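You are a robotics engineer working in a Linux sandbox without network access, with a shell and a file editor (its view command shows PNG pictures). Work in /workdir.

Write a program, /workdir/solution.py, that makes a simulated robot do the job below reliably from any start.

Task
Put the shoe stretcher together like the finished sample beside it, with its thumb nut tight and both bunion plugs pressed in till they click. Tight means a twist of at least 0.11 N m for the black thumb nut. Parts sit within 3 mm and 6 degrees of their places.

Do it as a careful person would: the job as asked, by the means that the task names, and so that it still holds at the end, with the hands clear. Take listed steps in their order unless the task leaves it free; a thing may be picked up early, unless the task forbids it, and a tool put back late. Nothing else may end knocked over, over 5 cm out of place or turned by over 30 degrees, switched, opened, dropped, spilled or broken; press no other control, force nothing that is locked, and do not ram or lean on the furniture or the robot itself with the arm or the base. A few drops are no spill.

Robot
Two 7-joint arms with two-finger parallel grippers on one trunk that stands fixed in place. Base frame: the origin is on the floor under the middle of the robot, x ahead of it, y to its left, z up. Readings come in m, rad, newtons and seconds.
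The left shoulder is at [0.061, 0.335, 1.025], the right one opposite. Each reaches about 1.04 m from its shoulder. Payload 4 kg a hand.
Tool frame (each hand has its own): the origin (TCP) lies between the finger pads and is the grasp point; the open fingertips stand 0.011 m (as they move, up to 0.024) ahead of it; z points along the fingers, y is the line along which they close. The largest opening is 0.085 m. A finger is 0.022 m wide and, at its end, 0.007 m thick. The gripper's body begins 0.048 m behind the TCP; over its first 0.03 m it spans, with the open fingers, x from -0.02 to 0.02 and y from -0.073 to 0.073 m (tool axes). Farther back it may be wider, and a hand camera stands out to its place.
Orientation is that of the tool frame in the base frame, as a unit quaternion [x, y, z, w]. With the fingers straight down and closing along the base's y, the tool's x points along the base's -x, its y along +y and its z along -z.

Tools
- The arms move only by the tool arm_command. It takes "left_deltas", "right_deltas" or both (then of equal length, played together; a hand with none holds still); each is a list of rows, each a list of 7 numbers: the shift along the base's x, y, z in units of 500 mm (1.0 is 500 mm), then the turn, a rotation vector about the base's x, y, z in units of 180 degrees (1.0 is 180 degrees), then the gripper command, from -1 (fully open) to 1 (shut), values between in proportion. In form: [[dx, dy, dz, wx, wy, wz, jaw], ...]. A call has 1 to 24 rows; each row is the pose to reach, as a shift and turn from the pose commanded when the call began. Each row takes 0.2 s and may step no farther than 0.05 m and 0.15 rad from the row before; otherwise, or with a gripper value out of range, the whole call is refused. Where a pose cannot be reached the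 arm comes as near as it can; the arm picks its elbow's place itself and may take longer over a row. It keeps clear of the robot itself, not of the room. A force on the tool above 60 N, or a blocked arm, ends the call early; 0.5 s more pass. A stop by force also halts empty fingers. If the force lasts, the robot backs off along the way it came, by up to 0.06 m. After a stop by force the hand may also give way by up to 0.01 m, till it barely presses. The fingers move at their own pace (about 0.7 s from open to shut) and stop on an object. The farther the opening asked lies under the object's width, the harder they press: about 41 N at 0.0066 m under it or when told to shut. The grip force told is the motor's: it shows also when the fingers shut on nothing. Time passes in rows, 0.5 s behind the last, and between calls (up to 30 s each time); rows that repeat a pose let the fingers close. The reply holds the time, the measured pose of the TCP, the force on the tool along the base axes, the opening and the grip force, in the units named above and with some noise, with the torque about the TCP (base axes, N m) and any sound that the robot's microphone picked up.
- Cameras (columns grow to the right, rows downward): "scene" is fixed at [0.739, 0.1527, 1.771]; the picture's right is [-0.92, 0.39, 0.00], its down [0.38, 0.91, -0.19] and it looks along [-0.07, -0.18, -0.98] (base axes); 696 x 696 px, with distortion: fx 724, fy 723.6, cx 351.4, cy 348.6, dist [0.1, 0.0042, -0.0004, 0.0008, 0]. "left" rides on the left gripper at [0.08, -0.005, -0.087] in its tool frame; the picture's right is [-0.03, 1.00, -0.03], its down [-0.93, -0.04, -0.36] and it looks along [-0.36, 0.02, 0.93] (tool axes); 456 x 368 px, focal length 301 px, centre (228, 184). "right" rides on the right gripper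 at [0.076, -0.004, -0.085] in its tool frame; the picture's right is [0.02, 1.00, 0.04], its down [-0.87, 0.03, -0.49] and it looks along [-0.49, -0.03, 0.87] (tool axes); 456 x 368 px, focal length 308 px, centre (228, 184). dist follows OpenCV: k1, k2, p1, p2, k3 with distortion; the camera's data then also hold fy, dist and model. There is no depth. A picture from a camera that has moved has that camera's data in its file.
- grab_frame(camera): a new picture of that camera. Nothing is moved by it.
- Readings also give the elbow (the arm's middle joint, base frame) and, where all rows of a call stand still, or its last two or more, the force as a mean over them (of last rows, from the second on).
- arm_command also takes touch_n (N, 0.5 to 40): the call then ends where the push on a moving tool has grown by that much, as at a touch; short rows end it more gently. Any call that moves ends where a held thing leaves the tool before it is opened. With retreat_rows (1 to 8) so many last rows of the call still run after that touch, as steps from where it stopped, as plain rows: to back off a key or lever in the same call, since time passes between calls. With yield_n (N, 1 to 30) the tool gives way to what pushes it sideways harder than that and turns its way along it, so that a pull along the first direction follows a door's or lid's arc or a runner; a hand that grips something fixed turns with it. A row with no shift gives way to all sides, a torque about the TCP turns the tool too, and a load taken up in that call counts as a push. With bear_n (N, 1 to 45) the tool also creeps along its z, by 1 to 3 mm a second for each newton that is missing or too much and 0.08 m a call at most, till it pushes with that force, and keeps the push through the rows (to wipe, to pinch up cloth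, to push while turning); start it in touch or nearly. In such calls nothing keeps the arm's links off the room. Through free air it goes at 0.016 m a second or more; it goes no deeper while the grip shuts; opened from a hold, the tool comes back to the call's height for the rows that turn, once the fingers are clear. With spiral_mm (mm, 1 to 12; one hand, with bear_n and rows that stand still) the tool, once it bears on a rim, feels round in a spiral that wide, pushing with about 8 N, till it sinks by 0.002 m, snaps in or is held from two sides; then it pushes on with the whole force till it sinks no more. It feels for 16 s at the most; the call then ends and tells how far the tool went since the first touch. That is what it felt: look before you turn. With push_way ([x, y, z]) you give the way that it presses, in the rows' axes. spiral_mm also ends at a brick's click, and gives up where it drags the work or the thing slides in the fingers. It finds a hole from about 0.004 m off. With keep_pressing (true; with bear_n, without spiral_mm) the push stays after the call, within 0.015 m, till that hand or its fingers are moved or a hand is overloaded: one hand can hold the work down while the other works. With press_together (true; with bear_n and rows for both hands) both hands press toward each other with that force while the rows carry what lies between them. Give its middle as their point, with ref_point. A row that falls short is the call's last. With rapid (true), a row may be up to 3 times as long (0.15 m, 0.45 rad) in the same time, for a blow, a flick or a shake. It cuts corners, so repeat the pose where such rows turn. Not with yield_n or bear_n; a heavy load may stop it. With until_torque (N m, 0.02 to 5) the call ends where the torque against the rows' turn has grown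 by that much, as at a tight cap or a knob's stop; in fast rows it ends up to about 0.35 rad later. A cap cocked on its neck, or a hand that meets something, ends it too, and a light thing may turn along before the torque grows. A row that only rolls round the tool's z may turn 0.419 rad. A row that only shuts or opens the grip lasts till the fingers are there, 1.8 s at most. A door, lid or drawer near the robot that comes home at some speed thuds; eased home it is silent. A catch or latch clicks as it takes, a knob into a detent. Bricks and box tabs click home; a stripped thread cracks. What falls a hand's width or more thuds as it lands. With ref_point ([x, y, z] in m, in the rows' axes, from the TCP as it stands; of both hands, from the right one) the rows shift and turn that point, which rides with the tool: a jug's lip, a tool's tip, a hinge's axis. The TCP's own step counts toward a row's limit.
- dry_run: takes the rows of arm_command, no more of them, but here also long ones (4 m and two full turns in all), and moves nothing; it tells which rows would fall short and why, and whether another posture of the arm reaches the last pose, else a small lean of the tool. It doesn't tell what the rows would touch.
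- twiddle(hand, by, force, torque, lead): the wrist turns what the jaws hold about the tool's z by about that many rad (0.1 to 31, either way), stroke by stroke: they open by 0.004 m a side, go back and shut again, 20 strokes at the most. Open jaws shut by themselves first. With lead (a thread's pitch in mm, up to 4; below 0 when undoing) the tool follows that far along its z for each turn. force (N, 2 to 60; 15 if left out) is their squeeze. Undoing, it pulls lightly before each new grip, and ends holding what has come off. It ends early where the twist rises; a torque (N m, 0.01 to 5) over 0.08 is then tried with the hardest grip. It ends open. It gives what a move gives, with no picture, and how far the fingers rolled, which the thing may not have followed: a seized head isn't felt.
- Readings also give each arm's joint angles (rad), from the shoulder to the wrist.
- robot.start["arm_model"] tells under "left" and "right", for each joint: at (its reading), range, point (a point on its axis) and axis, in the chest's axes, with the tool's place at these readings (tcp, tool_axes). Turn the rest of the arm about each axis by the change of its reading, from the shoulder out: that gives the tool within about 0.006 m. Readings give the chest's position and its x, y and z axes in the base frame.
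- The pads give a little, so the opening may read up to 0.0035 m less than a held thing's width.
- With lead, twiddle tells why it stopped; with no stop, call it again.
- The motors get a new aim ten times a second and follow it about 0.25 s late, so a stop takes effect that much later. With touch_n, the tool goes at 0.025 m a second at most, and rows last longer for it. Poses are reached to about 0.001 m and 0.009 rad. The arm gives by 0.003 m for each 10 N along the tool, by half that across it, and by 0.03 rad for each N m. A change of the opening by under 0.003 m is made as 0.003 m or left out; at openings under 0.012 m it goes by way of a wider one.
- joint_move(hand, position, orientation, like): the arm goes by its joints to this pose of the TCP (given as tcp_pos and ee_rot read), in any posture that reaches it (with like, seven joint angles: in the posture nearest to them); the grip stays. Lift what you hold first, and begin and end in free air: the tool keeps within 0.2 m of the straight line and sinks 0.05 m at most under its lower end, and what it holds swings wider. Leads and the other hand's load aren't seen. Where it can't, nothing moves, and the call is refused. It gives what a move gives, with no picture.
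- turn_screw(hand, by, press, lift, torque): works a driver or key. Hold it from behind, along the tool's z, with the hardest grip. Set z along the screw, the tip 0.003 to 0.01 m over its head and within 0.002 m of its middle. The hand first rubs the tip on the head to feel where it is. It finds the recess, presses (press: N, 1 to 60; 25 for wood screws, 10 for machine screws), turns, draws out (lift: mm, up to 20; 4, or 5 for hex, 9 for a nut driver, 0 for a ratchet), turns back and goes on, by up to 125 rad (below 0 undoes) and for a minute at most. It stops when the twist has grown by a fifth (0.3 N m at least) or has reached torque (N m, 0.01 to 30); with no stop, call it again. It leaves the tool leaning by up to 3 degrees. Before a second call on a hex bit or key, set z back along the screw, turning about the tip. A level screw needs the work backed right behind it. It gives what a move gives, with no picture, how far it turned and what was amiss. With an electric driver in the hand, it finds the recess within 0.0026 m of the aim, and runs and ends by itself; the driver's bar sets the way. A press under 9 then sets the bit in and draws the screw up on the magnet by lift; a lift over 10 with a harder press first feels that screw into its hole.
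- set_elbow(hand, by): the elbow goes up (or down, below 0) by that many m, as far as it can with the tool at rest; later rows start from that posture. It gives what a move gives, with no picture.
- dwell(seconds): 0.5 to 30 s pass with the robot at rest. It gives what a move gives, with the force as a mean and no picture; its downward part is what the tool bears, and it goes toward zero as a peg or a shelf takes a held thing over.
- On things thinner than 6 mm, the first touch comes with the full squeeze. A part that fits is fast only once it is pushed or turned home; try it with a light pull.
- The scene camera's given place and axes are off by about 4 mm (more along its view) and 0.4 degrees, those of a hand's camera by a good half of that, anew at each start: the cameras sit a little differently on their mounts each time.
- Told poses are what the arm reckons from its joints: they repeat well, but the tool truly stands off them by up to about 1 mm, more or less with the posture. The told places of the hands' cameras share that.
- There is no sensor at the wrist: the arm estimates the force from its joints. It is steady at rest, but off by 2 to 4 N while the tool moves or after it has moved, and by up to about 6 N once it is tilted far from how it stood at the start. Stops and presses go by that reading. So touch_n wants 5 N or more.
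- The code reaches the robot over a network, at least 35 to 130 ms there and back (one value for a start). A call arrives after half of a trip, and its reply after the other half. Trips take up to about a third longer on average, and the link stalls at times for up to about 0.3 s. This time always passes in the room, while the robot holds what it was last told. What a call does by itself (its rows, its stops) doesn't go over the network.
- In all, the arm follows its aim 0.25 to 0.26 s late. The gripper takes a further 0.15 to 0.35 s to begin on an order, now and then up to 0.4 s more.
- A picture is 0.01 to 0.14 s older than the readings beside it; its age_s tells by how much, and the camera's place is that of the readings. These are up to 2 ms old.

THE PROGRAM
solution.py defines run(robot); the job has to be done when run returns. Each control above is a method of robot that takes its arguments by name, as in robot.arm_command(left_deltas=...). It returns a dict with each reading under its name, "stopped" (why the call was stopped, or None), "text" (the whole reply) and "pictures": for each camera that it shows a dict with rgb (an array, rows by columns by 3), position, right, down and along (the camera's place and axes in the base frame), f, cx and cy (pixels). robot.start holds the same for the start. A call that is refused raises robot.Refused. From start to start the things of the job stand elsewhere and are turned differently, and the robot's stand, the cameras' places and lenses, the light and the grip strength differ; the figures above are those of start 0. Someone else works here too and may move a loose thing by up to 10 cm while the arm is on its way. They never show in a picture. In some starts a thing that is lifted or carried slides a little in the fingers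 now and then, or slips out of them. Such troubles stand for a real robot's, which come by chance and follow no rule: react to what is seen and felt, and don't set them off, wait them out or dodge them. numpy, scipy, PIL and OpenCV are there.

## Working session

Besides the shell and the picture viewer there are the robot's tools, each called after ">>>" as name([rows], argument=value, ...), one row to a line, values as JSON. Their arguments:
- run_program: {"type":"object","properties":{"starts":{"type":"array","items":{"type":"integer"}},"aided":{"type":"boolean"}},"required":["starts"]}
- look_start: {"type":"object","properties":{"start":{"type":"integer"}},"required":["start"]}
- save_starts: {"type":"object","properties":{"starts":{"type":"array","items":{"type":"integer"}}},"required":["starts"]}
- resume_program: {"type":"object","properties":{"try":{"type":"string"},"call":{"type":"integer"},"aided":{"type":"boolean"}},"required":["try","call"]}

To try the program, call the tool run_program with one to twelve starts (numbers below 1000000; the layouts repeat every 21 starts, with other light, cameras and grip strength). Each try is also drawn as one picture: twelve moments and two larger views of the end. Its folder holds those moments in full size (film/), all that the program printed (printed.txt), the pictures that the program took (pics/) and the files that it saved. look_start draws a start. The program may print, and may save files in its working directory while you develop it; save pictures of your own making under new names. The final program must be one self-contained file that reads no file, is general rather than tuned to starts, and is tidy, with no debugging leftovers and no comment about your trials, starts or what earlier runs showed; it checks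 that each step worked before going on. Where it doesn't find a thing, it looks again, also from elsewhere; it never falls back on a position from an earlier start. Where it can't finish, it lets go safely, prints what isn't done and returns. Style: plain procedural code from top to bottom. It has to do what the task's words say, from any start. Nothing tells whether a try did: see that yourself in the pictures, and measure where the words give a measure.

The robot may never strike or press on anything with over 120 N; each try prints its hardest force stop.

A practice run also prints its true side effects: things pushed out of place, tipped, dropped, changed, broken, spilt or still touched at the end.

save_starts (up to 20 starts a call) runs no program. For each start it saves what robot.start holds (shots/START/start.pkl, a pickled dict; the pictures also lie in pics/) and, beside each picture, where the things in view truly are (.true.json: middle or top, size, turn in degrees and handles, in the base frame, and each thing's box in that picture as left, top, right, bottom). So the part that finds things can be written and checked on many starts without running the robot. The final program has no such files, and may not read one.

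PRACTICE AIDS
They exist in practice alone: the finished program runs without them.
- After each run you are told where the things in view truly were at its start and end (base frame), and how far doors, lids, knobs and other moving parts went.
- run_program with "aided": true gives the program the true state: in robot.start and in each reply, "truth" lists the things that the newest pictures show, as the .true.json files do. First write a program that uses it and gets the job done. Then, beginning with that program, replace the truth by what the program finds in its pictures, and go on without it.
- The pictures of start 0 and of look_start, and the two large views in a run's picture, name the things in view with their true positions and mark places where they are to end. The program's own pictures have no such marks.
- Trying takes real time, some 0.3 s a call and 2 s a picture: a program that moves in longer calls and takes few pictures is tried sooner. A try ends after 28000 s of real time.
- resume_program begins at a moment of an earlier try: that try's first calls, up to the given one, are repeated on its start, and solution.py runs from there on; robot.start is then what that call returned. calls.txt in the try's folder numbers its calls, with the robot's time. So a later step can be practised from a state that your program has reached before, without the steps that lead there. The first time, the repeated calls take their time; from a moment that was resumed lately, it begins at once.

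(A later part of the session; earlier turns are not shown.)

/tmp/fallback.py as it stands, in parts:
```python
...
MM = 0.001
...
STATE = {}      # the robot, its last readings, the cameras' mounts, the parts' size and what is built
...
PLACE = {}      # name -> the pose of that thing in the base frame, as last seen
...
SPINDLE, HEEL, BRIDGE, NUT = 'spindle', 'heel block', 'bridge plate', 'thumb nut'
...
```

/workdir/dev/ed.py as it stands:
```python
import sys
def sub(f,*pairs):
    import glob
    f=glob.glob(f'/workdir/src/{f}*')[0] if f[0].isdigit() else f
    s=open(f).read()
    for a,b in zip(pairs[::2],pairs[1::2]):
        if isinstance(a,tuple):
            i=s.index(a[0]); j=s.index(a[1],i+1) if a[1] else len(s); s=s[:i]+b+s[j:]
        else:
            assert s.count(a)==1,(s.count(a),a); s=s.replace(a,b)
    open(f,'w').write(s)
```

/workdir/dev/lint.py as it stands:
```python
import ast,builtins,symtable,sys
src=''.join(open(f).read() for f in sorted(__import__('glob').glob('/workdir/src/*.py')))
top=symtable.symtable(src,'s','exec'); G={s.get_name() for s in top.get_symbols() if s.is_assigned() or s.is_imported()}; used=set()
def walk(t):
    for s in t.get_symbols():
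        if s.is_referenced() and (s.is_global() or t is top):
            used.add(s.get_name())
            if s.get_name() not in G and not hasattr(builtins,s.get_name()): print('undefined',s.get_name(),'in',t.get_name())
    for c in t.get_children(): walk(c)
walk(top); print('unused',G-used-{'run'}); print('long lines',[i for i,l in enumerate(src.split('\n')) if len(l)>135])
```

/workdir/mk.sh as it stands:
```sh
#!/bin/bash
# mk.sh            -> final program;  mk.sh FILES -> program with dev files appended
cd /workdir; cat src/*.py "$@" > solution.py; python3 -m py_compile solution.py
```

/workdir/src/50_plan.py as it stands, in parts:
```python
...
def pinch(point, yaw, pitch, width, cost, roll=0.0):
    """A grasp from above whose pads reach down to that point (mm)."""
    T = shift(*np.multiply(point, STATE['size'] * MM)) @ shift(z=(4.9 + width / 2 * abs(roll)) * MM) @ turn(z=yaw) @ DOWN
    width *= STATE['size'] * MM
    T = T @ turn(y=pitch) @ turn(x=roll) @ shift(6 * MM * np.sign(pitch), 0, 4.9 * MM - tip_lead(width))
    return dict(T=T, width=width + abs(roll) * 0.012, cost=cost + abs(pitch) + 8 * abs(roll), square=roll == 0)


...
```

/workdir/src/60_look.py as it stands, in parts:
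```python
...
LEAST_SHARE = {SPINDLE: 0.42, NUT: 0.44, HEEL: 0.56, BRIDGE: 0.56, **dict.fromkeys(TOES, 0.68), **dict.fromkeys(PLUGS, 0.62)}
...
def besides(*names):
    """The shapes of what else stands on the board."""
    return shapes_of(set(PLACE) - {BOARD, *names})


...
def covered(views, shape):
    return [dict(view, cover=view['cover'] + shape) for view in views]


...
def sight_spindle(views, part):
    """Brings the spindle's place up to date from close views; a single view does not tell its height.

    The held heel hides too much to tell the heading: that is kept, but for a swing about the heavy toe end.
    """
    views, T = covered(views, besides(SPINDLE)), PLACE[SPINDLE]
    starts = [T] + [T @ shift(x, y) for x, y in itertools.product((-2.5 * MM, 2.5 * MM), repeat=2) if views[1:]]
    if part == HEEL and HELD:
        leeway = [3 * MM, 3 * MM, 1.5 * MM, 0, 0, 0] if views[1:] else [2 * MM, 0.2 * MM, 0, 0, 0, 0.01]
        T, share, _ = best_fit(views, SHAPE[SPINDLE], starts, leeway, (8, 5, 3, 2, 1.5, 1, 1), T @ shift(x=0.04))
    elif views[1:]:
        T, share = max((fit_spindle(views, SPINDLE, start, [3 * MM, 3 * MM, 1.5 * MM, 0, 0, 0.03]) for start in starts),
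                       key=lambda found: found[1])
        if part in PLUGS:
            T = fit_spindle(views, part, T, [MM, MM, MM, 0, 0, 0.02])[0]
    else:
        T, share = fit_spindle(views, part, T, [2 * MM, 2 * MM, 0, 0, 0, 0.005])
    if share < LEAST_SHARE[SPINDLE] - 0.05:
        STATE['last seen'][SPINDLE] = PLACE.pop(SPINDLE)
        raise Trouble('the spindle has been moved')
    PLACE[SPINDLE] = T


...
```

View /workdir/v/a.png

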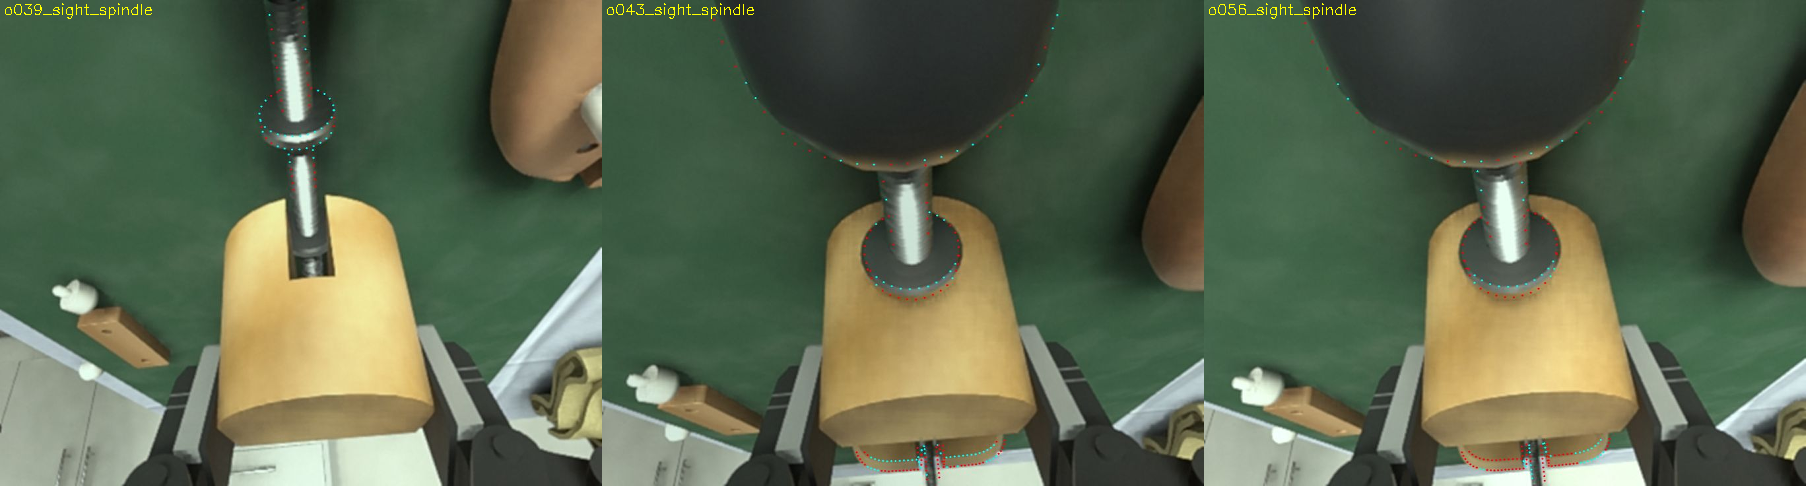

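```bash
cd /workdir && cat src/50_plan.py
```

```text
# ---------------------------------------------------------------- keeping clear of things

RELIEF_CORNER, RELIEF_CELLS = np.array([0.3, -0.75]), (1500, 800)     # a cell is a millimetre wide
BERTH = 8 * MM


def make_relief(without=()):
    """Two maps of the heights on the table: a close one for the fingers, one with a berth for all else."""
    unknown = 0 if SAMPLE in PLACE else 0.08
    heights = np.full(RELIEF_CELLS, ground(np.zeros(3)) + unknown, np.float32)
    # Other things may stand behind the board, and at those ends of the table that have not been seen bare.
    beyond = [solid(prism(np.add(rounded(700, 100, 1), (0, 360)), 0, 100), 1)]
    beyond += [solid(prism(np.add(rounded(100, 150, 1), (560 * end, 150)), 0, 200), 1) for end in {1, -1} - STATE['bare ends']]
    for piece in shapes_of(set(PLACE) - set(without)) + moved(beyond, PLACE[BOARD]):
        if 'planes' in piece:
            cells = (piece['v'][:, :2] - RELIEF_CORNER) / MM
            low, high = np.maximum(cells.min(0).astype(int), 0), np.maximum(cells.max(0).astype(int) + 2, 0)
            window = heights[low[1]:high[1], low[0]:high[0]]
            if window.size:
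                under = np.zeros(window.shape, np.float32)
                paint(under, cells - low)
                rows, columns = np.nonzero(under)
                roof = piece['planes'][piece['planes'][:, 2] > 0.3]
                tops = -(((np.c_[columns, rows] + low) * MM + RELIEF_CORNER) @ roof[:, :2].T + roof[:, 3]) / roof[:, 2]
                window[rows, columns] = np.maximum(window[rows, columns], tops.min(1))
    return np.array([cv2.dilate(heights, np.ones((3, 3))), cv2.dilate(heights, np.ones((15, 15))) + BERTH])


def heights_under(relief, layer, points):
    cells = np.clip((points[..., 1::-1] - RELIEF_CORNER[::-1]) / MM + 0.5, 0, np.subtract(RELIEF_CELLS, 1)).astype(int)
    return relief[layer, cells[..., 0], cells[..., 1]]


def fill(boxes, gap):
    """Points that fill boxes, which are given in mm by their ranges in x, y and z."""
    return MM * np.array([point for box in boxes for point in itertools.product(
        *(np.linspace(low, high, int(abs(high - low) / gap) + 2) for low, high in box))])


@functools.lru_cache(None)
def hand_points(width, opening):
    """Points of a hand that shuts from an opening onto a width (mm), and the map that each one goes by."""
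    tip, half = tip_lead(width * MM) / MM, opening / 2
    pad = [((-x, x), (width / 2, half + 6.6), (tip - back, tip - front))
           for x, back, front in ((11, 37, 4.5), (9.5, 2, 1.4), (6.3, 1, 0))]
    finger = fill(pad + [((-7.5, 7.5), (half + 10, half + 13.5), (tip - 44, tip - 6))], 4)
    wide = half / 4 + 65
    body = fill([((-14, 14), (-half - 30, half + 30), (tip - 60, tip - 48)), ((-20, 20), (-wide, wide), (-85, -60)),
                 ((-38, 38), (-38, 38), (-340, -90)), ((-57, 100), (-28, 28), (-120, -83)),
                 ((-40, 75), (-55, 55), (-160, -138))], 15)
    return np.vstack([finger, finger * [1, -1, 1], body]), np.repeat([0, 1], [2 * len(finger), len(body)])


def bulk(name):
    """Points all over a thing."""
    v = corners(name)
    points, hull = fill([zip(v.min(0) / MM, v.max(0) / MM)], 10), ConvexHull(v).equations
    return np.vstack([v, points[np.max(points @ hull[:, :3].T + hull[:, 3], 1) < MM]])


def safe_levels(hand, poses, relief, opening=0.0):
    """For each pose, the height from which the hand, also opened that far, and its load are well clear of everything."""
    width = float(reading(hand, 'gripper_width'))
    points = hand_points(round(width / MM), round(max(width, opening) / MM))[0]
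    if hand in HELD:
        points = np.vstack([points, put(HELD[hand][1], bulk(HELD[hand][0]))])
    return np.array([T[2, 3] + 6 * MM + np.max(heights_under(relief, 1, put(T, points)) - put(T, points)[:, 2]) for T in poses])


def travel(hand, goal):
    """Goes to the goal, or as near over it as is safe. A load is carried low; an empty hand passes over everything."""
    now, relief = tool(hand), make_relief()
    goal = shift(z=max(safe_levels(hand, [goal], relief)[0] - goal[2, 3], 0)) @ goal
    path = [now] + line_to(hand, goal, 0.02 if hand in HELD else 0.035, 4)
    levels = maximum_filter1d(safe_levels(hand, path, relief), 13)[::4]
    if (hand not in HELD or SPINDLE not in PLACE) and norm((goal - now)[:2, 3]) > 0.1:
        levels = np.maximum(levels, PLACE[BOARD][2, 3] + 0.11)
    rows = np.arange(len(levels))
    levels = np.max(levels - 0.012 * np.abs(rows - rows[:, None]), 1)
    path = [shift(z=max(level - T[2, 3], 0)) @ T for T, level in zip(path[::4], levels)]
    if apart(path[0], now) > 2 * MM:
        move(hand, path[0], 0.02)
    follow(hand, path[1:])
    if apart(path[-1], goal) > 2 * MM:
        move(hand, goal, 0.012)


# ---------------------------------------------------------------- choosing grasps

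def pinch(point, yaw, pitch, width, cost, roll=0.0):
    """A grasp from above whose pads reach down to that point (mm)."""
    T = shift(*np.multiply(point, STATE['size'] * MM)) @ shift(z=(4.9 + width / 2 * abs(roll)) * MM) @ turn(z=yaw) @ DOWN
    width *= STATE['size'] * MM
    T = T @ turn(y=pitch) @ turn(x=roll) @ shift(6 * MM * np.sign(pitch), 0, 4.9 * MM - tip_lead(width))
    return dict(T=T, width=width + abs(roll) * 0.012, cost=cost + abs(pitch) + 8 * abs(roll), square=roll == 0)


def plug_grasps():
    """Grasps of a plug's head from all round."""
    size = STATE['size'] * MM
    # The tool's pitch from the dome, and how far the head's middle is from the pad's middle line and from its tip (mm).
    holds = [(0, 0, 3.5), (0.4, 3, 3), (2.35, 0, 3.5), (-2.35, 0, 3.5), (2.35, -4, 6), (2.35, 4, 6), (-2.35, -4, 6), (-2.35, 4, 6)]
    for lean, offset, side in itertools.product((0.42, 0.34, 0.26, 0, -0.35), (6, 4, 2, 0, -6), (1, -1)):
        depth = 4.87 + (7.75 * size / MM - 5.8 - 6.1 * abs(np.sin(lean)) - offset * np.sin(lean)) / np.cos(lean)
        holds += [(side * (PI / 2 - lean), side * offset, depth)] * int(depth > 2.9)
    grasps = []
    for pitch, offset, depth in holds:
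        T = shift(z=4.5 * size) @ DOWN @ turn(y=pitch) @ shift(offset * MM, 0, depth * MM - tip_lead(15 * size))
        grasps.append(dict(T=T, width=15.5 * size, cost=1 - 0.15 * depth, square=True))
    return grasps


def turning_grasps(centre, widths, yaws):
    """Slanting grasps from four sides, with which a block can be turned from one face onto another."""
    grasps = [(k, pinch((0, 0, -7), yaw, 0.8, widths[k % 2], 1)) for k, yaw in itertools.product(range(4), yaws)]
    return [dict(grasp, T=shift(*np.multiply(centre, STATE['size'] * MM)) @ turn(x=k * PI / 2) @ grasp['T']) for k, grasp in grasps]


def edge_grasps(width):
    """Slanting grasps with which a flat part that stands on its edge can be laid flat."""
    return [pinch((5 * pitch, 0, 1.5), 0, pitch, width, 1.5) for pitch in (0.8, -0.8)]


def rod_grasps():
    """Grasps of the spindle's round rod that keep the hand off the rest of the work."""
    grasps, points = [], hand_points(12, 20)[0]
    for x, roll, yaw, pitch in itertools.product((-48, -70, -124, -171), (0, 0.3, -0.3, 0.6, -0.6), (0, PI), (0, 0.4, -0.4)):
        grasp = pinch((0, 0, -9.5), yaw, pitch, 7, 2 * abs(roll) + abs(x + 60) / 100)
        grasp['T'] = shift(*np.multiply((x, 0, KNOB[2]), STATE['size'] * MM)) @ turn(x=roll) @ grasp['T']
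        low = np.insert(put(grasp['T'], points[points[:, 2] > -0.09]), 3, 1, 1)
        if all((low @ piece['planes'].T).max(1).min() > MM for piece in SHAPE[SPINDLE] if 'planes' in piece):
            grasps.append(grasp)
    return grasps


def rough_grasps(name):
    """Grasps from above that take a thing just as it lies."""
    grasps, T = [], PLACE[name]
    holds = [(0, 0), (6, 0), (-6, 0), (0, 0.6), (0, -0.6), (0, -1)]
    for yaw, (offset, pitch) in itertools.product(heading(T) + np.arange(24) * PI / 12, holds):
        frame = inv(T) @ shift(*middle(name, T)) @ turn(z=yaw) @ DOWN @ turn(y=pitch)
        across = put(inv(frame), corners(name))[:, 1]
        width = np.ptp(across)
        if width < (0.05 if name in TOES else 0.066):
            grasps.append(dict(T=frame @ shift(offset * MM, across.min() + width / 2, (6 - 3 * abs(pitch)) * MM - tip_lead(width)),
                               width=width, cost=abs(offset) / 6 + 3 * abs(pitch) + 100 * width, square=False))
    return grasps


def grasps_of(name):
    """Ways to take a thing: the tool's pose in its frame, its width there, a cost, and whether the hold is square."""
    halves, pitches, each = (0, PI), (0, 0.3, -0.3, 0.55, -0.55), itertools.product
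    if name in TOES:
        return [pinch((x, 10 * TOES[name][0], z), yaw, pitch, 37, abs(x + 8) / 25 + z / 40, roll)
                for (x, z), yaw, pitch, roll in each(((-8, 6), (-8, 15), (-28, 8), (10, 5), (6, 11)), halves, pitches,
                                                     (0, 0.25, -0.25, 0.45, -0.45)) if z + 37 * abs(roll) < toe_top(x) - 7
                ] + turning_grasps((-46, 6 * TOES[name][0], 18), (34.5, 40), (0,))
    if name == HEEL:
        return [pinch(point, yaw + across, pitch, width, cost) for (point, across, width, cost), yaw, pitch in
                each((((8, 0, 25), 0, 51.5, 0), ((0, 0, 33), PI / 2, 47.6, 0.6)), halves, pitches)
                ] + turning_grasps((4, 0, 28), (51.5, 49.6), halves)
    if name == BRIDGE:
        return [pinch((0, 0, 1.5), yaw + across, pitch, width, cost) for (across, width, cost), yaw, pitch in
                each(((PI / 2, 24.4, 0), (0, 44, 0.3)), halves, pitches + (0.8, -0.8))] + edge_grasps(44)
    if name == NUT:
        return [pinch((0, 0, z), 0, pitch, 24.7, z / 5) for z, pitch in each((2, 5), pitches + (0.8, -0.8))] + edge_grasps(24.7)
    return rod_grasps() if name == SPINDLE else plug_grasps()


def grasp_costs(hand, poses, grasps, relief=None, spare=4 * MM):
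    """What each grasp (columns) costs with the thing at each pose (rows); endless where the hand cannot go.

    With a relief, the hand must be clear of it with that much opening to spare.
    """
    tools = np.reshape(poses, (-1, 1, 4, 4)) @ np.reshape([grasp['T'] for grasp in grasps], (-1, 4, 4))
    costs = strain(hand, tools) + [grasp['cost'] for grasp in grasps] + np.where(tools[..., 2, 2] > -0.2, np.inf, 0)
    if relief is not None:
        for row, column in np.argwhere(np.isfinite(costs)):
            width = grasps[column]['width']
            points, layers = hand_points(round(width / MM), round((width + spare) / MM))
            points = put(tools[row, column], points)
            if np.any(points[:, 2] < heights_under(relief, layers, points) + 0.3 * MM):
                costs[row, column] = np.inf
    return costs


def symmetries(name):
    count = 24 if name in PLUGS + (NUT,) else 2 if name == BRIDGE else 1
    return np.array([turn(z=a) for a in np.arange(count) * 2 * PI / count])


def upside_down(name):
    """The turn that puts a flat part's other face on top."""
    return shift(z=corners(name)[:, 2].max()) @ turn(x=PI)


def setbacks(poses, grasps):
    """How often the fingers have come down in vain about where they would for each grasp (columns) and pose (rows)."""
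    tools = poses[:, None] @ np.reshape([grasp['T'] for grasp in grasps], (-1, 4, 4))
    return sum((norm((tools - T) @ [0, 0, 0.02, 1], axis=-1) < 5 * MM) & (np.abs(tools[..., 1] @ T[:, 1]) > 0.95)
               for T in STATE['failed grasps'])


def ways_to_take(hand, name, grasps):
    """Those of the grasps that are open to the hand where the thing lies, each with its pose and the opening to come with."""
    T, relief = PLACE[name], make_relief([name])
    hover = put(T, SHAPE[name][0]['v'])[:, 2].min() - heights_under(relief, 0, middle(name, T))
    relief += hover if abs(hover) < 4 * MM else 0
    poses, ways = T @ symmetries(name), {}
    if name in (BRIDGE, NUT) and tilt(T) > 1:
        poses = np.vstack([poses, poses @ upside_down(name)])
    roomy, failed = np.array([cv2.dilate(relief[0], np.ones((7, 7))), relief[1]]), setbacks(poses, grasps)
    # The opening to spare, its cost, and after how many setbacks it is given up.
    openings = (7 * MM, 1.2, 3), (12 * MM, 0.4, 2), (18 * MM, 0, 1)
    for (spare, extra, patience), (heights, risk) in itertools.product(openings, ((roomy, 0), (relief, 1))):
        costs = grasp_costs(hand, poses, grasps, heights, spare + 2 * MM) + extra + risk
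        costs += np.where(failed < patience, 2 * failed, np.inf)
        for k, cost in enumerate(costs.min(0)):
            if cost < ways.get(k, {'cost': np.inf})['cost']:
                ways[k] = dict(grasps[k], pose=poses[costs[:, k].argmin()], opening=grasps[k]['width'] + spare, cost=cost)
    return list(ways.values())


def seats(name):
    """The poses on the spindle in which a part may be let go."""
    return shift(z=LET_GO[name] * MM) @ seat(name) @ symmetries(name)


def best_carry(ways, poses, relief, spare=4 * MM):
    """The cheapest (hand, grasp, pose) that brings a thing to one of the poses, or None."""
    best, least = None, np.inf
    for hand, grasps in ways.items():
        costs = grasp_costs(hand, poses, grasps, relief, spare)
        if costs.min(initial=np.inf) < least:
            row, column = np.unravel_index(costs.argmin(), costs.shape)
            best, least = (hand, grasps[column], poses[row]), costs.min()
    return best


def least_costs(ways, poses):
    """For each pose of a thing, the cost of the cheapest of these grasps, by the arms' reach alone."""
    return np.min([grasp_costs(hand, poses, grasps).min(1, initial=np.inf) for hand, grasps in ways.items()], 0)


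def square(grasps):
    return [grasp for grasp in grasps if grasp['square']]


def ways_to_seat(hand, name):
    """The grasps with which the hand could put the part on the spindle."""
    grasps = square(grasps_of(name))
    costs = grasp_costs(hand, PLACE[SPINDLE] @ seats(name), grasps, make_relief([name])).min(0)
    return [dict(grasp, cost=cost) for grasp, cost in zip(grasps, costs) if np.isfinite(cost)]


def footprint(points, margin):
    """Points that cover the ground under these, and a margin round it."""
    hull = ConvexHull(points[:, :2]).equations
    cover = grid(0.3, 0.3, 6 * MM).reshape(-1, 3)
    return cover[np.max(cover[:, :2] @ hull[:, :2].T + hull[:, 2], 1) < margin]


def on_board(points, border):
    return np.all(np.abs(put(inv(PLACE[BOARD]), points))[:, :2] < corners(BOARD).max(0)[:2] - border)


def is_free(points, relief):
    return heights_under(relief, 1, points).max() < PLACE[BOARD][2, 3] + BERTH + 2 * MM


def gap(points, others):
    """How far two sets of points lie apart, as seen from above."""
    return norm(np.reshape(points, (-1, 1, 3))[..., :2] - np.reshape(others, (-1, 3))[:, :2], axis=2).min(initial=np.inf)


def taken_up_by(name):
    return put(PLACE[name], bulk(name))


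def loose_parts():
    return [part for part in SEAT if part in PLACE and not over_seat(part)]


def usual_face(name):
    return turn(y=PI / 2 if name in PLUGS else 0)


def off_the_ground(ways, poses):
    """Those of the grasps that keep the hand above z = 0 with the thing at one of the poses."""
    def lowest(grasp):
        points = hand_points(round(grasp['width'] / MM), round(grasp['width'] / MM) + 4)[0]
        return max(put(T @ grasp['T'], points)[:, 2].min() for T in poses)
    return {hand: [grasp for grasp in grasps if lowest(grasp) > 0.3 * MM] for hand, grasps in ways.items()}


def useful(name, ways):
    """Those of the grasps that can take the part as it usually lies."""
    return off_the_ground(ways, resting(name, usual_face(name)) @ symmetries(name)[::12])


def plan_stopover(name, face, near, ways, onward=None, room=()):
    """(hand, grasp, pose) that lays a part, turned so, on a free spot of the board where an onward grasp can take it.

    The spot is well clear of the points in room.
    """
    lying = resting(name, face)
    relief, under = make_relief([name]), footprint(put(lying, corners(name)), 10 * MM)
    spots = np.array([PLACE[BOARD] @ shift(*point) for point in grid(0.33, 0.13, 0.025).reshape(-1, 3)])
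    spots = spots[[gap(T[:3, 3], room) > 0.04 + norm(under, axis=1).max() for T in spots]]
    spots = (spots[:, None] @ [turn(z=a) for a in np.arange(12) * PI / 6]).reshape(-1, 4, 4)
    border, rolls = 0.025 if name in PLUGS else 0, symmetries(name)[::12]
    poses = [T @ lying @ roll for T in spots if on_board(put(T, under), border) and is_free(put(T, under), relief) for roll in rolls]
    costs = least_costs(off_the_ground(ways, shift(z=2 * MM) @ lying @ rolls), poses) + [4 * apart(T, near) for T in poses]
    if onward:
        costs += least_costs(off_the_ground(onward, lying @ rolls), poses).reshape(-1, len(rolls)).min(1).repeat(len(rolls))
    for k in np.argsort(costs)[:min(np.isfinite(costs).sum(), 600)]:
        carry = best_carry(ways, [shift(z=2 * MM) @ poses[k]], relief)
        if carry and (not onward or best_carry(onward, poses[k] @ rolls, relief, 24 * MM)):
            return carry[:2] + (poses[k],)
    return None


def plan_carry(name):
    """The next carry (hand, grasp, pose) that brings a loose part nearer to its seat, or None, and whether it ends there."""
    now, onward = PLACE[name], {hand: ways_to_seat(hand, name) for hand in SIDE}
    ways = {hand: ways_to_take(hand, name, grasps_of(name)) for hand in SIDE}
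    direct = best_carry({hand: square(ways[hand]) for hand in SIDE}, PLACE[SPINDLE] @ seats(name), make_relief([name]))
    if direct:
        return direct, True
    usual, any_way = usual_face(name), dict.fromkeys(SIDE, square(grasps_of(name)))
    carry = plan_stopover(name, usual, now, ways, onward)
    if abs(tilt(now) - tilt(usual)) > 0.3:
        carry = carry or plan_stopover(name, usual, now, ways, any_way)
        if name in BLOCKS:
            carry = carry or plan_stopover(name, turn(y=PI / 2 if name == HEEL else -PI / 2), now, ways, useful(name, any_way))
    if not carry:
        ways = {hand: ways_to_take(hand, name, rough_grasps(name)) for hand in SIDE}
        for further in (onward, useful(name, any_way), any_way):
            carry = carry or plan_stopover(name, now, now, ways, further)
    return carry, False


def plan_clearing(name, room):
    """(hand, grasp, pose) that takes a loose part away from those points, or None."""
    now, onward = PLACE[name], dict.fromkeys(SIDE, square(grasps_of(name)))
    ways = {hand: ways_to_take(hand, name, grasps_of(name) + rough_grasps(name)) for hand in SIDE}
    return plan_stopover(name, usual_face(name), now, ways, onward, room) or plan_stopover(name, now, now, ways, onward, room)


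def upright_grasps(point, width, lean=0.0):
    """Poses of a hand that stands straight over a point of the spindle, or leans that far, with its fingertips there."""
    return [pinch(np.subtract(point, 6 * np.sign(pitch) * (turn(z=yaw) @ DOWN)[:3, 0]), yaw, pitch, width, 2 * abs(np.sign(pitch)))
            for yaw, pitch in itertools.product(np.arange(12) * PI / 6, {0, lean, -lean})]


def knob_grasps():
    """Poses of a hand that stands round the knob and leans away from the nut."""
    width = 38.2 * STATE['size'] * MM
    knob = shift(*np.multiply(KNOB, STATE['size'] * MM))
    return [dict(T=knob @ turn(x=roll) @ turn(y=-lean) @ turn(z=yaw) @ DOWN @ shift(z=8 * MM - tip_lead(width)),
                 width=width, cost=4 * abs(roll) + 2 * abs(lean - 0.5))
            for roll, lean, yaw in itertools.product((0, 0.2, -0.2), (0.3, 0.5, 0.7), (0, PI))]


def nut_and_knob_hands():
    return ('right', 'left') if PLACE[SPINDLE][1, 0] < 0 else ('left', 'right')


def plan_cage():
    """(hand, grasp, pose) with which the knob is held while the nut is turned."""
    return best_carry({nut_and_knob_hands()[1]: knob_grasps()}, [PLACE[SPINDLE]], make_relief([SPINDLE]), 0.014)


def reach_costs(name, poses, relief):
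    """For each pose of the spindle, how hard it is to reach that part's seat; endless where the seat is not over bare board."""
    level = [grasp for grasp in square(grasps_of(name)) if grasp['T'][2, 2] < -0.8]
    if name in PLUGS:
        costs = least_costs(dict.fromkeys(SIDE, upright_grasps(SEAT[name] + 30 * UP, 0)), poses)
    elif name == NUT:
        hand, helper = nut_and_knob_hands()
        costs = least_costs({hand: upright_grasps(SEAT[NUT] + 15 * UP, 25)}, poses) + least_costs({helper: knob_grasps()}, poses)
    else:
        costs = least_costs(dict.fromkeys(SIDE, level), poses @ seat(name))
    under = footprint(corners(name), 4 * MM)
    bare = [on_board(home[None, :3, 3], 6 * MM) and heights_under(relief, 0, put(home, under)).max() < home[2, 3] + 3 * MM
            for home in poses @ seat(name)]
    return np.where(bare, costs, np.inf)


def workable(name):
    """Whether that part can be put on, pressed home or tightened with the spindle where it lies."""
    if not np.isfinite(reach_costs(name, PLACE[SPINDLE][None], make_relief([name, SPINDLE]))[0]) or name == NUT and not plan_cage():
        return False
    return name in STATE['built'] or any(useful(name, {hand: ways_to_seat(hand, name) for hand in SIDE}).values())


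def places_for_spindle(name, ways, relief, final):
    """Ways to shift the spindle and swing it about its knob, each as a row of poses, the most promising for that part first."""
    pivot, steps = shift(KNOB[0] * STATE['size'] * MM), np.arange(-11, 12)
    offsets = 2.2 * MM * steps * np.abs(steps)
    moves = np.array(list(itertools.product(offsets[3:-3], offsets, (0, 0.1, -0.1, 0.2, -0.2, 0.33, -0.33, 0.5, -0.5))))
    poses = np.array([shift(x, y) @ PLACE[SPINDLE] @ pivot @ turn(z=a) @ inv(pivot) for x, y, a in moves])
    costs = least_costs(ways, poses) + norm(moves * [4, 4, 1], axis=1)
    costs += reach_costs(name, poses, relief) if final else 8 * np.abs((poses + poses @ pivot)[:, 1, 3])
    costs += np.where(norm(poses[:, :3, 3] - PLACE[SPINDLE][:3, 3], axis=1) < 0.015, np.inf, 0)
    costs += sum(np.minimum(reach_costs(part, poses, relief), 3) for part in SEAT if part not in STATE['built'])
    finished, outline = footprint(corners(SAMPLE), 7 * MM)[::3], ConvexHull(corners(SAMPLE)[:, :2]).equations
    costs += [8 * np.mean(np.abs(heights_under(relief, 1, put(T, finished)) - BERTH - PLACE[BOARD][2, 3]) > 3 * MM) for T in poses]
    for part in loose_parts():
        points = inv(poses) @ PLACE[part] @ np.insert(corners(part)[::5], 3, 1, 1).T
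        gaps = (outline @ points[:, [0, 1, 3]]).max(1).min(1)
        costs += 6 * np.exp(-gaps / 0.02) if part == name else 1.5 * np.exp(-np.maximum(gaps, 0) / 0.02)
    now = PLACE[SPINDLE] @ pivot
    for k in np.argsort(costs)[:np.isfinite(costs).sum()]:
        if on_board((poses[k] @ pivot)[None, :3, 3], 5 * MM) or not moves[k, :2].any():
            yield costs[k], [shift(x, y) @ now @ turn(z=a) @ inv(pivot) for x, y, a in np.linspace(0, 1, 21)[:, None] * moves[k]]


def plan_slide(name, final=True):
    """(hand, grasp, poses) that get the spindle to where that part, and if possible all the rest, can be worked on.

    It is slid through these poses. Only a bare spindle that is hemmed in is lifted; then there is a single pose.
    A move that is not final only gets it more room, nearer to the middle between the arms.
    """
    now, relief = PLACE[SPINDLE], make_relief([SPINDLE])
    ways = {hand: ways_to_take(hand, SPINDLE, grasps_of(SPINDLE)) for hand in SIDE}
    body = np.vstack([np.linspace(a, b, int(norm(b - a) / (5 * MM)) + 1, endpoint=False)
                      for piece in SHAPE[SPINDLE] for a, b in zip(piece['a'], piece['b'])])
    lift, worth_sliding = None, np.inf
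    for cost, stages in places_for_spindle(name, ways, relief, final):
        if cost > worth_sliding:
            break
        overlap = [np.max(heights_under(relief, 0, put(T, body)) - put(T, body)[:, 2]) for T in stages]
        plan = None
        if max(overlap) < max(overlap[0], 3 * MM) + MM:
            for hand, grasps in ways.items():
                worst = grasp_costs(hand, stages[::2], grasps, relief).max(0)
                plan = (hand, grasps[worst.argmin()], stages) if np.isfinite(worst).any() else plan
        carry = not (plan or lift or STATE['built']) and overlap[-1] < 3 * MM and best_carry(ways, stages[-1:], relief)
        PLACE[SPINDLE] = stages[-1]
        works = (plan or carry) and (not final or workable(name))
        PLACE[SPINDLE] = now
        if works and plan:
            return plan
        if works:
            lift, worth_sliding = carry[:2] + (stages[-1:],), cost + 3
    return lift


def room_for_slide(name):
    """The points that the spindle would pass over on such a move, if no loose part were in its way."""
    loose = {part: PLACE.pop(part) for part in loose_parts()}
    plan = plan_slide(name) or plan_slide(name, final=False)
    PLACE.update(loose)
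    return [put(T, corners(SAMPLE)[::10]) for T in plan[2][::2]] if plan else []
```

```bash
cd /workdir && python3 - <<'EOF'
exec(open('dev/ed.py').read())
sub('60', '''    views, T = covered(views, besides(SPINDLE)), PLACE[SPINDLE]
    starts''', '''    views, T, least = covered(views, besides(SPINDLE)), PLACE[SPINDLE], LEAST_SHARE[SPINDLE] - 0.05
    starts''',
'''        leeway = [3 * MM, 3 * MM, 1.5 * MM, 0, 0, 0] if views[1:] else [2 * MM, 0.2 * MM, 0, 0, 0, 0.01]
''', '''        leeway, least = ([3 * MM, 3 * MM, 1.5 * MM, 0, 0, 0], 0.28) if views[1:] else ([2 * MM, 0.2 * MM, 0, 0, 0, 0.01], 0.15)
''',
'''    if share < LEAST_SHARE[SPINDLE] - 0.05:
        STATE['last seen'][SPINDLE]''', '''    if share < least:
        STATE['last seen'][SPINDLE]''')
sub('50', '''        return [pinch(point, yaw + across, pitch, width, cost) for (point, across, width, cost), yaw, pitch in''',
'''        return [pinch(point, yaw + across, pitch, width, cost + 4 * pitch ** 2) for (point, across, width, cost), yaw, pitch in''')
EOF
./mk.sh && python3 dev/lint.py; cat dev/shares.py | head -30; python3 dev/shares.py 046
```

```text
unused set()
long lines []
import re,glob,collections,numpy as np,sys
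D=collections.defaultdict(list)
for f in sorted(glob.glob('/workdir/runs/*/dev.txt')):
    if int(f.split('/')[-2][:3])<int(sys.argv[1]): continue
    last=None
    for l in open(f):
        m=re.match(r'\s*(take|off_seat)\((?:\w+, )?([a-z ]+)',l)
        if m: last=m.group(2)
        m=re.match(r'\s*(\w+)(?:\(([a-z ]+)\))? ->.* share ([\d.]+)',l)
        if m:
            fn,name,s=m.groups()
            if fn in('take','off_seat','check_hold'): name=last
            name='plug' if 'plug' in str(name) else 'toe' if 'toe' in str(name) else name
            D[fn,str(name)].append(float(s))
for k in sorted(D): print(k,len(D[k]),np.round(np.percentile(D[k],[0,5,10,25,50,75,100]),2))
('check_hold', 'bridge plate') 62 [0.56 0.68 0.72 0.81 0.84 0.89 0.96]
('check_hold', 'heel block') 60 [0.19 0.73 0.76 0.84 0.88 0.92 0.97]
('check_hold', 'plug') 108 [0.7  0.72 0.76 0.79 0.87 0.91 0.98]
('check_hold', 'thumb nut') 56 [0.34 0.57 0.61 0.68 0.74 0.78 0.96]
('check_hold', 'toe') 102 [0.51 0.82 0.83 0.87 0.92 0.96 0.99]
('measure', 'bridge plate') 26 [0.33 0.67 0.67 0.87 0.92 0.93 0.94]
('measure', 'heel block') 34 [0.85 0.85 0.86 0.88 0.89 0.92 0.94]
('measure', 'plug') 86 [0.44 0.61 0.74 0.79 0.86 0.92 0.98]
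('measure', 'spindle') 166 [0.39 0.55 0.57 0.63 0.68 0.72 0.82]
('measure', 'thumb nut') 51 [0.38 0.62 0.65 0.72 0.76 0.78 0.86]
('measure', 'toe') 79 [0.8  0.81 0.83 0.88 0.93 0.94 0.97]
('off_seat', 'bridge plate') 12 [0.74 0.75 0.75 0.81 0.86 0.89 0.94]
('off_seat', 'heel block') 12 [0.73 0.74 0.74 0.77 0.81 0.89 0.94]
('off_seat', 'plug') 48 [0.77 0.81 0.87 0.91 0.94 0.95 0.97]
('off_seat', 'thumb nut') 36 [0.63 0.69 0.7  0.72 0.74 0.77 0.8 ]
('off_seat', 'toe') 24 [0.8  0.85 0.87 0.89 0.91 0.94 0.97]
('sight_spindle', 'bridge plate') 74 [0.55 0.58 0.61 0.68 0.72 0.75 0.84]
('sight_spindle', 'heel block') 54 [0.26 0.4  0.43 0.49 0.57 0.61 0.76]
('sight_spindle', 'plug') 156 [0.54 0.6  0.63 0.7  0.78 0.91 0.99]
('sight_spindle', 'thumb nut') 102 [0.46 0.58 0.62 0.65 0.68 0.74 0.79]
('sight_spindle', 'toe') 97 [0.51 0.59 0.63 0.7  0.76 0.82 0.93]
('take', 'bridge plate') 12 [0.77 0.78 0.78 0.79 0.82 0.84 0.91]
('take', 'heel block') 17 [0.81 0.83 0.83 0.85 0.87 0.91 0.97]
('take', 'plug') 36 [0.71 0.73 0.75 0.83 0.89 0.94 0.98]
('take', 'spindle') 7 [0.53 0.55 0.56 0.6  0.62 0.64 0.78]
('take', 'thumb nut') 13 [0.54 0.62 0.68 0.72 0.75 0.81 0.84]
('take', 'toe') 36 [0.07 0.63 0.83 0.89 0.93 0.95 0.97]
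```

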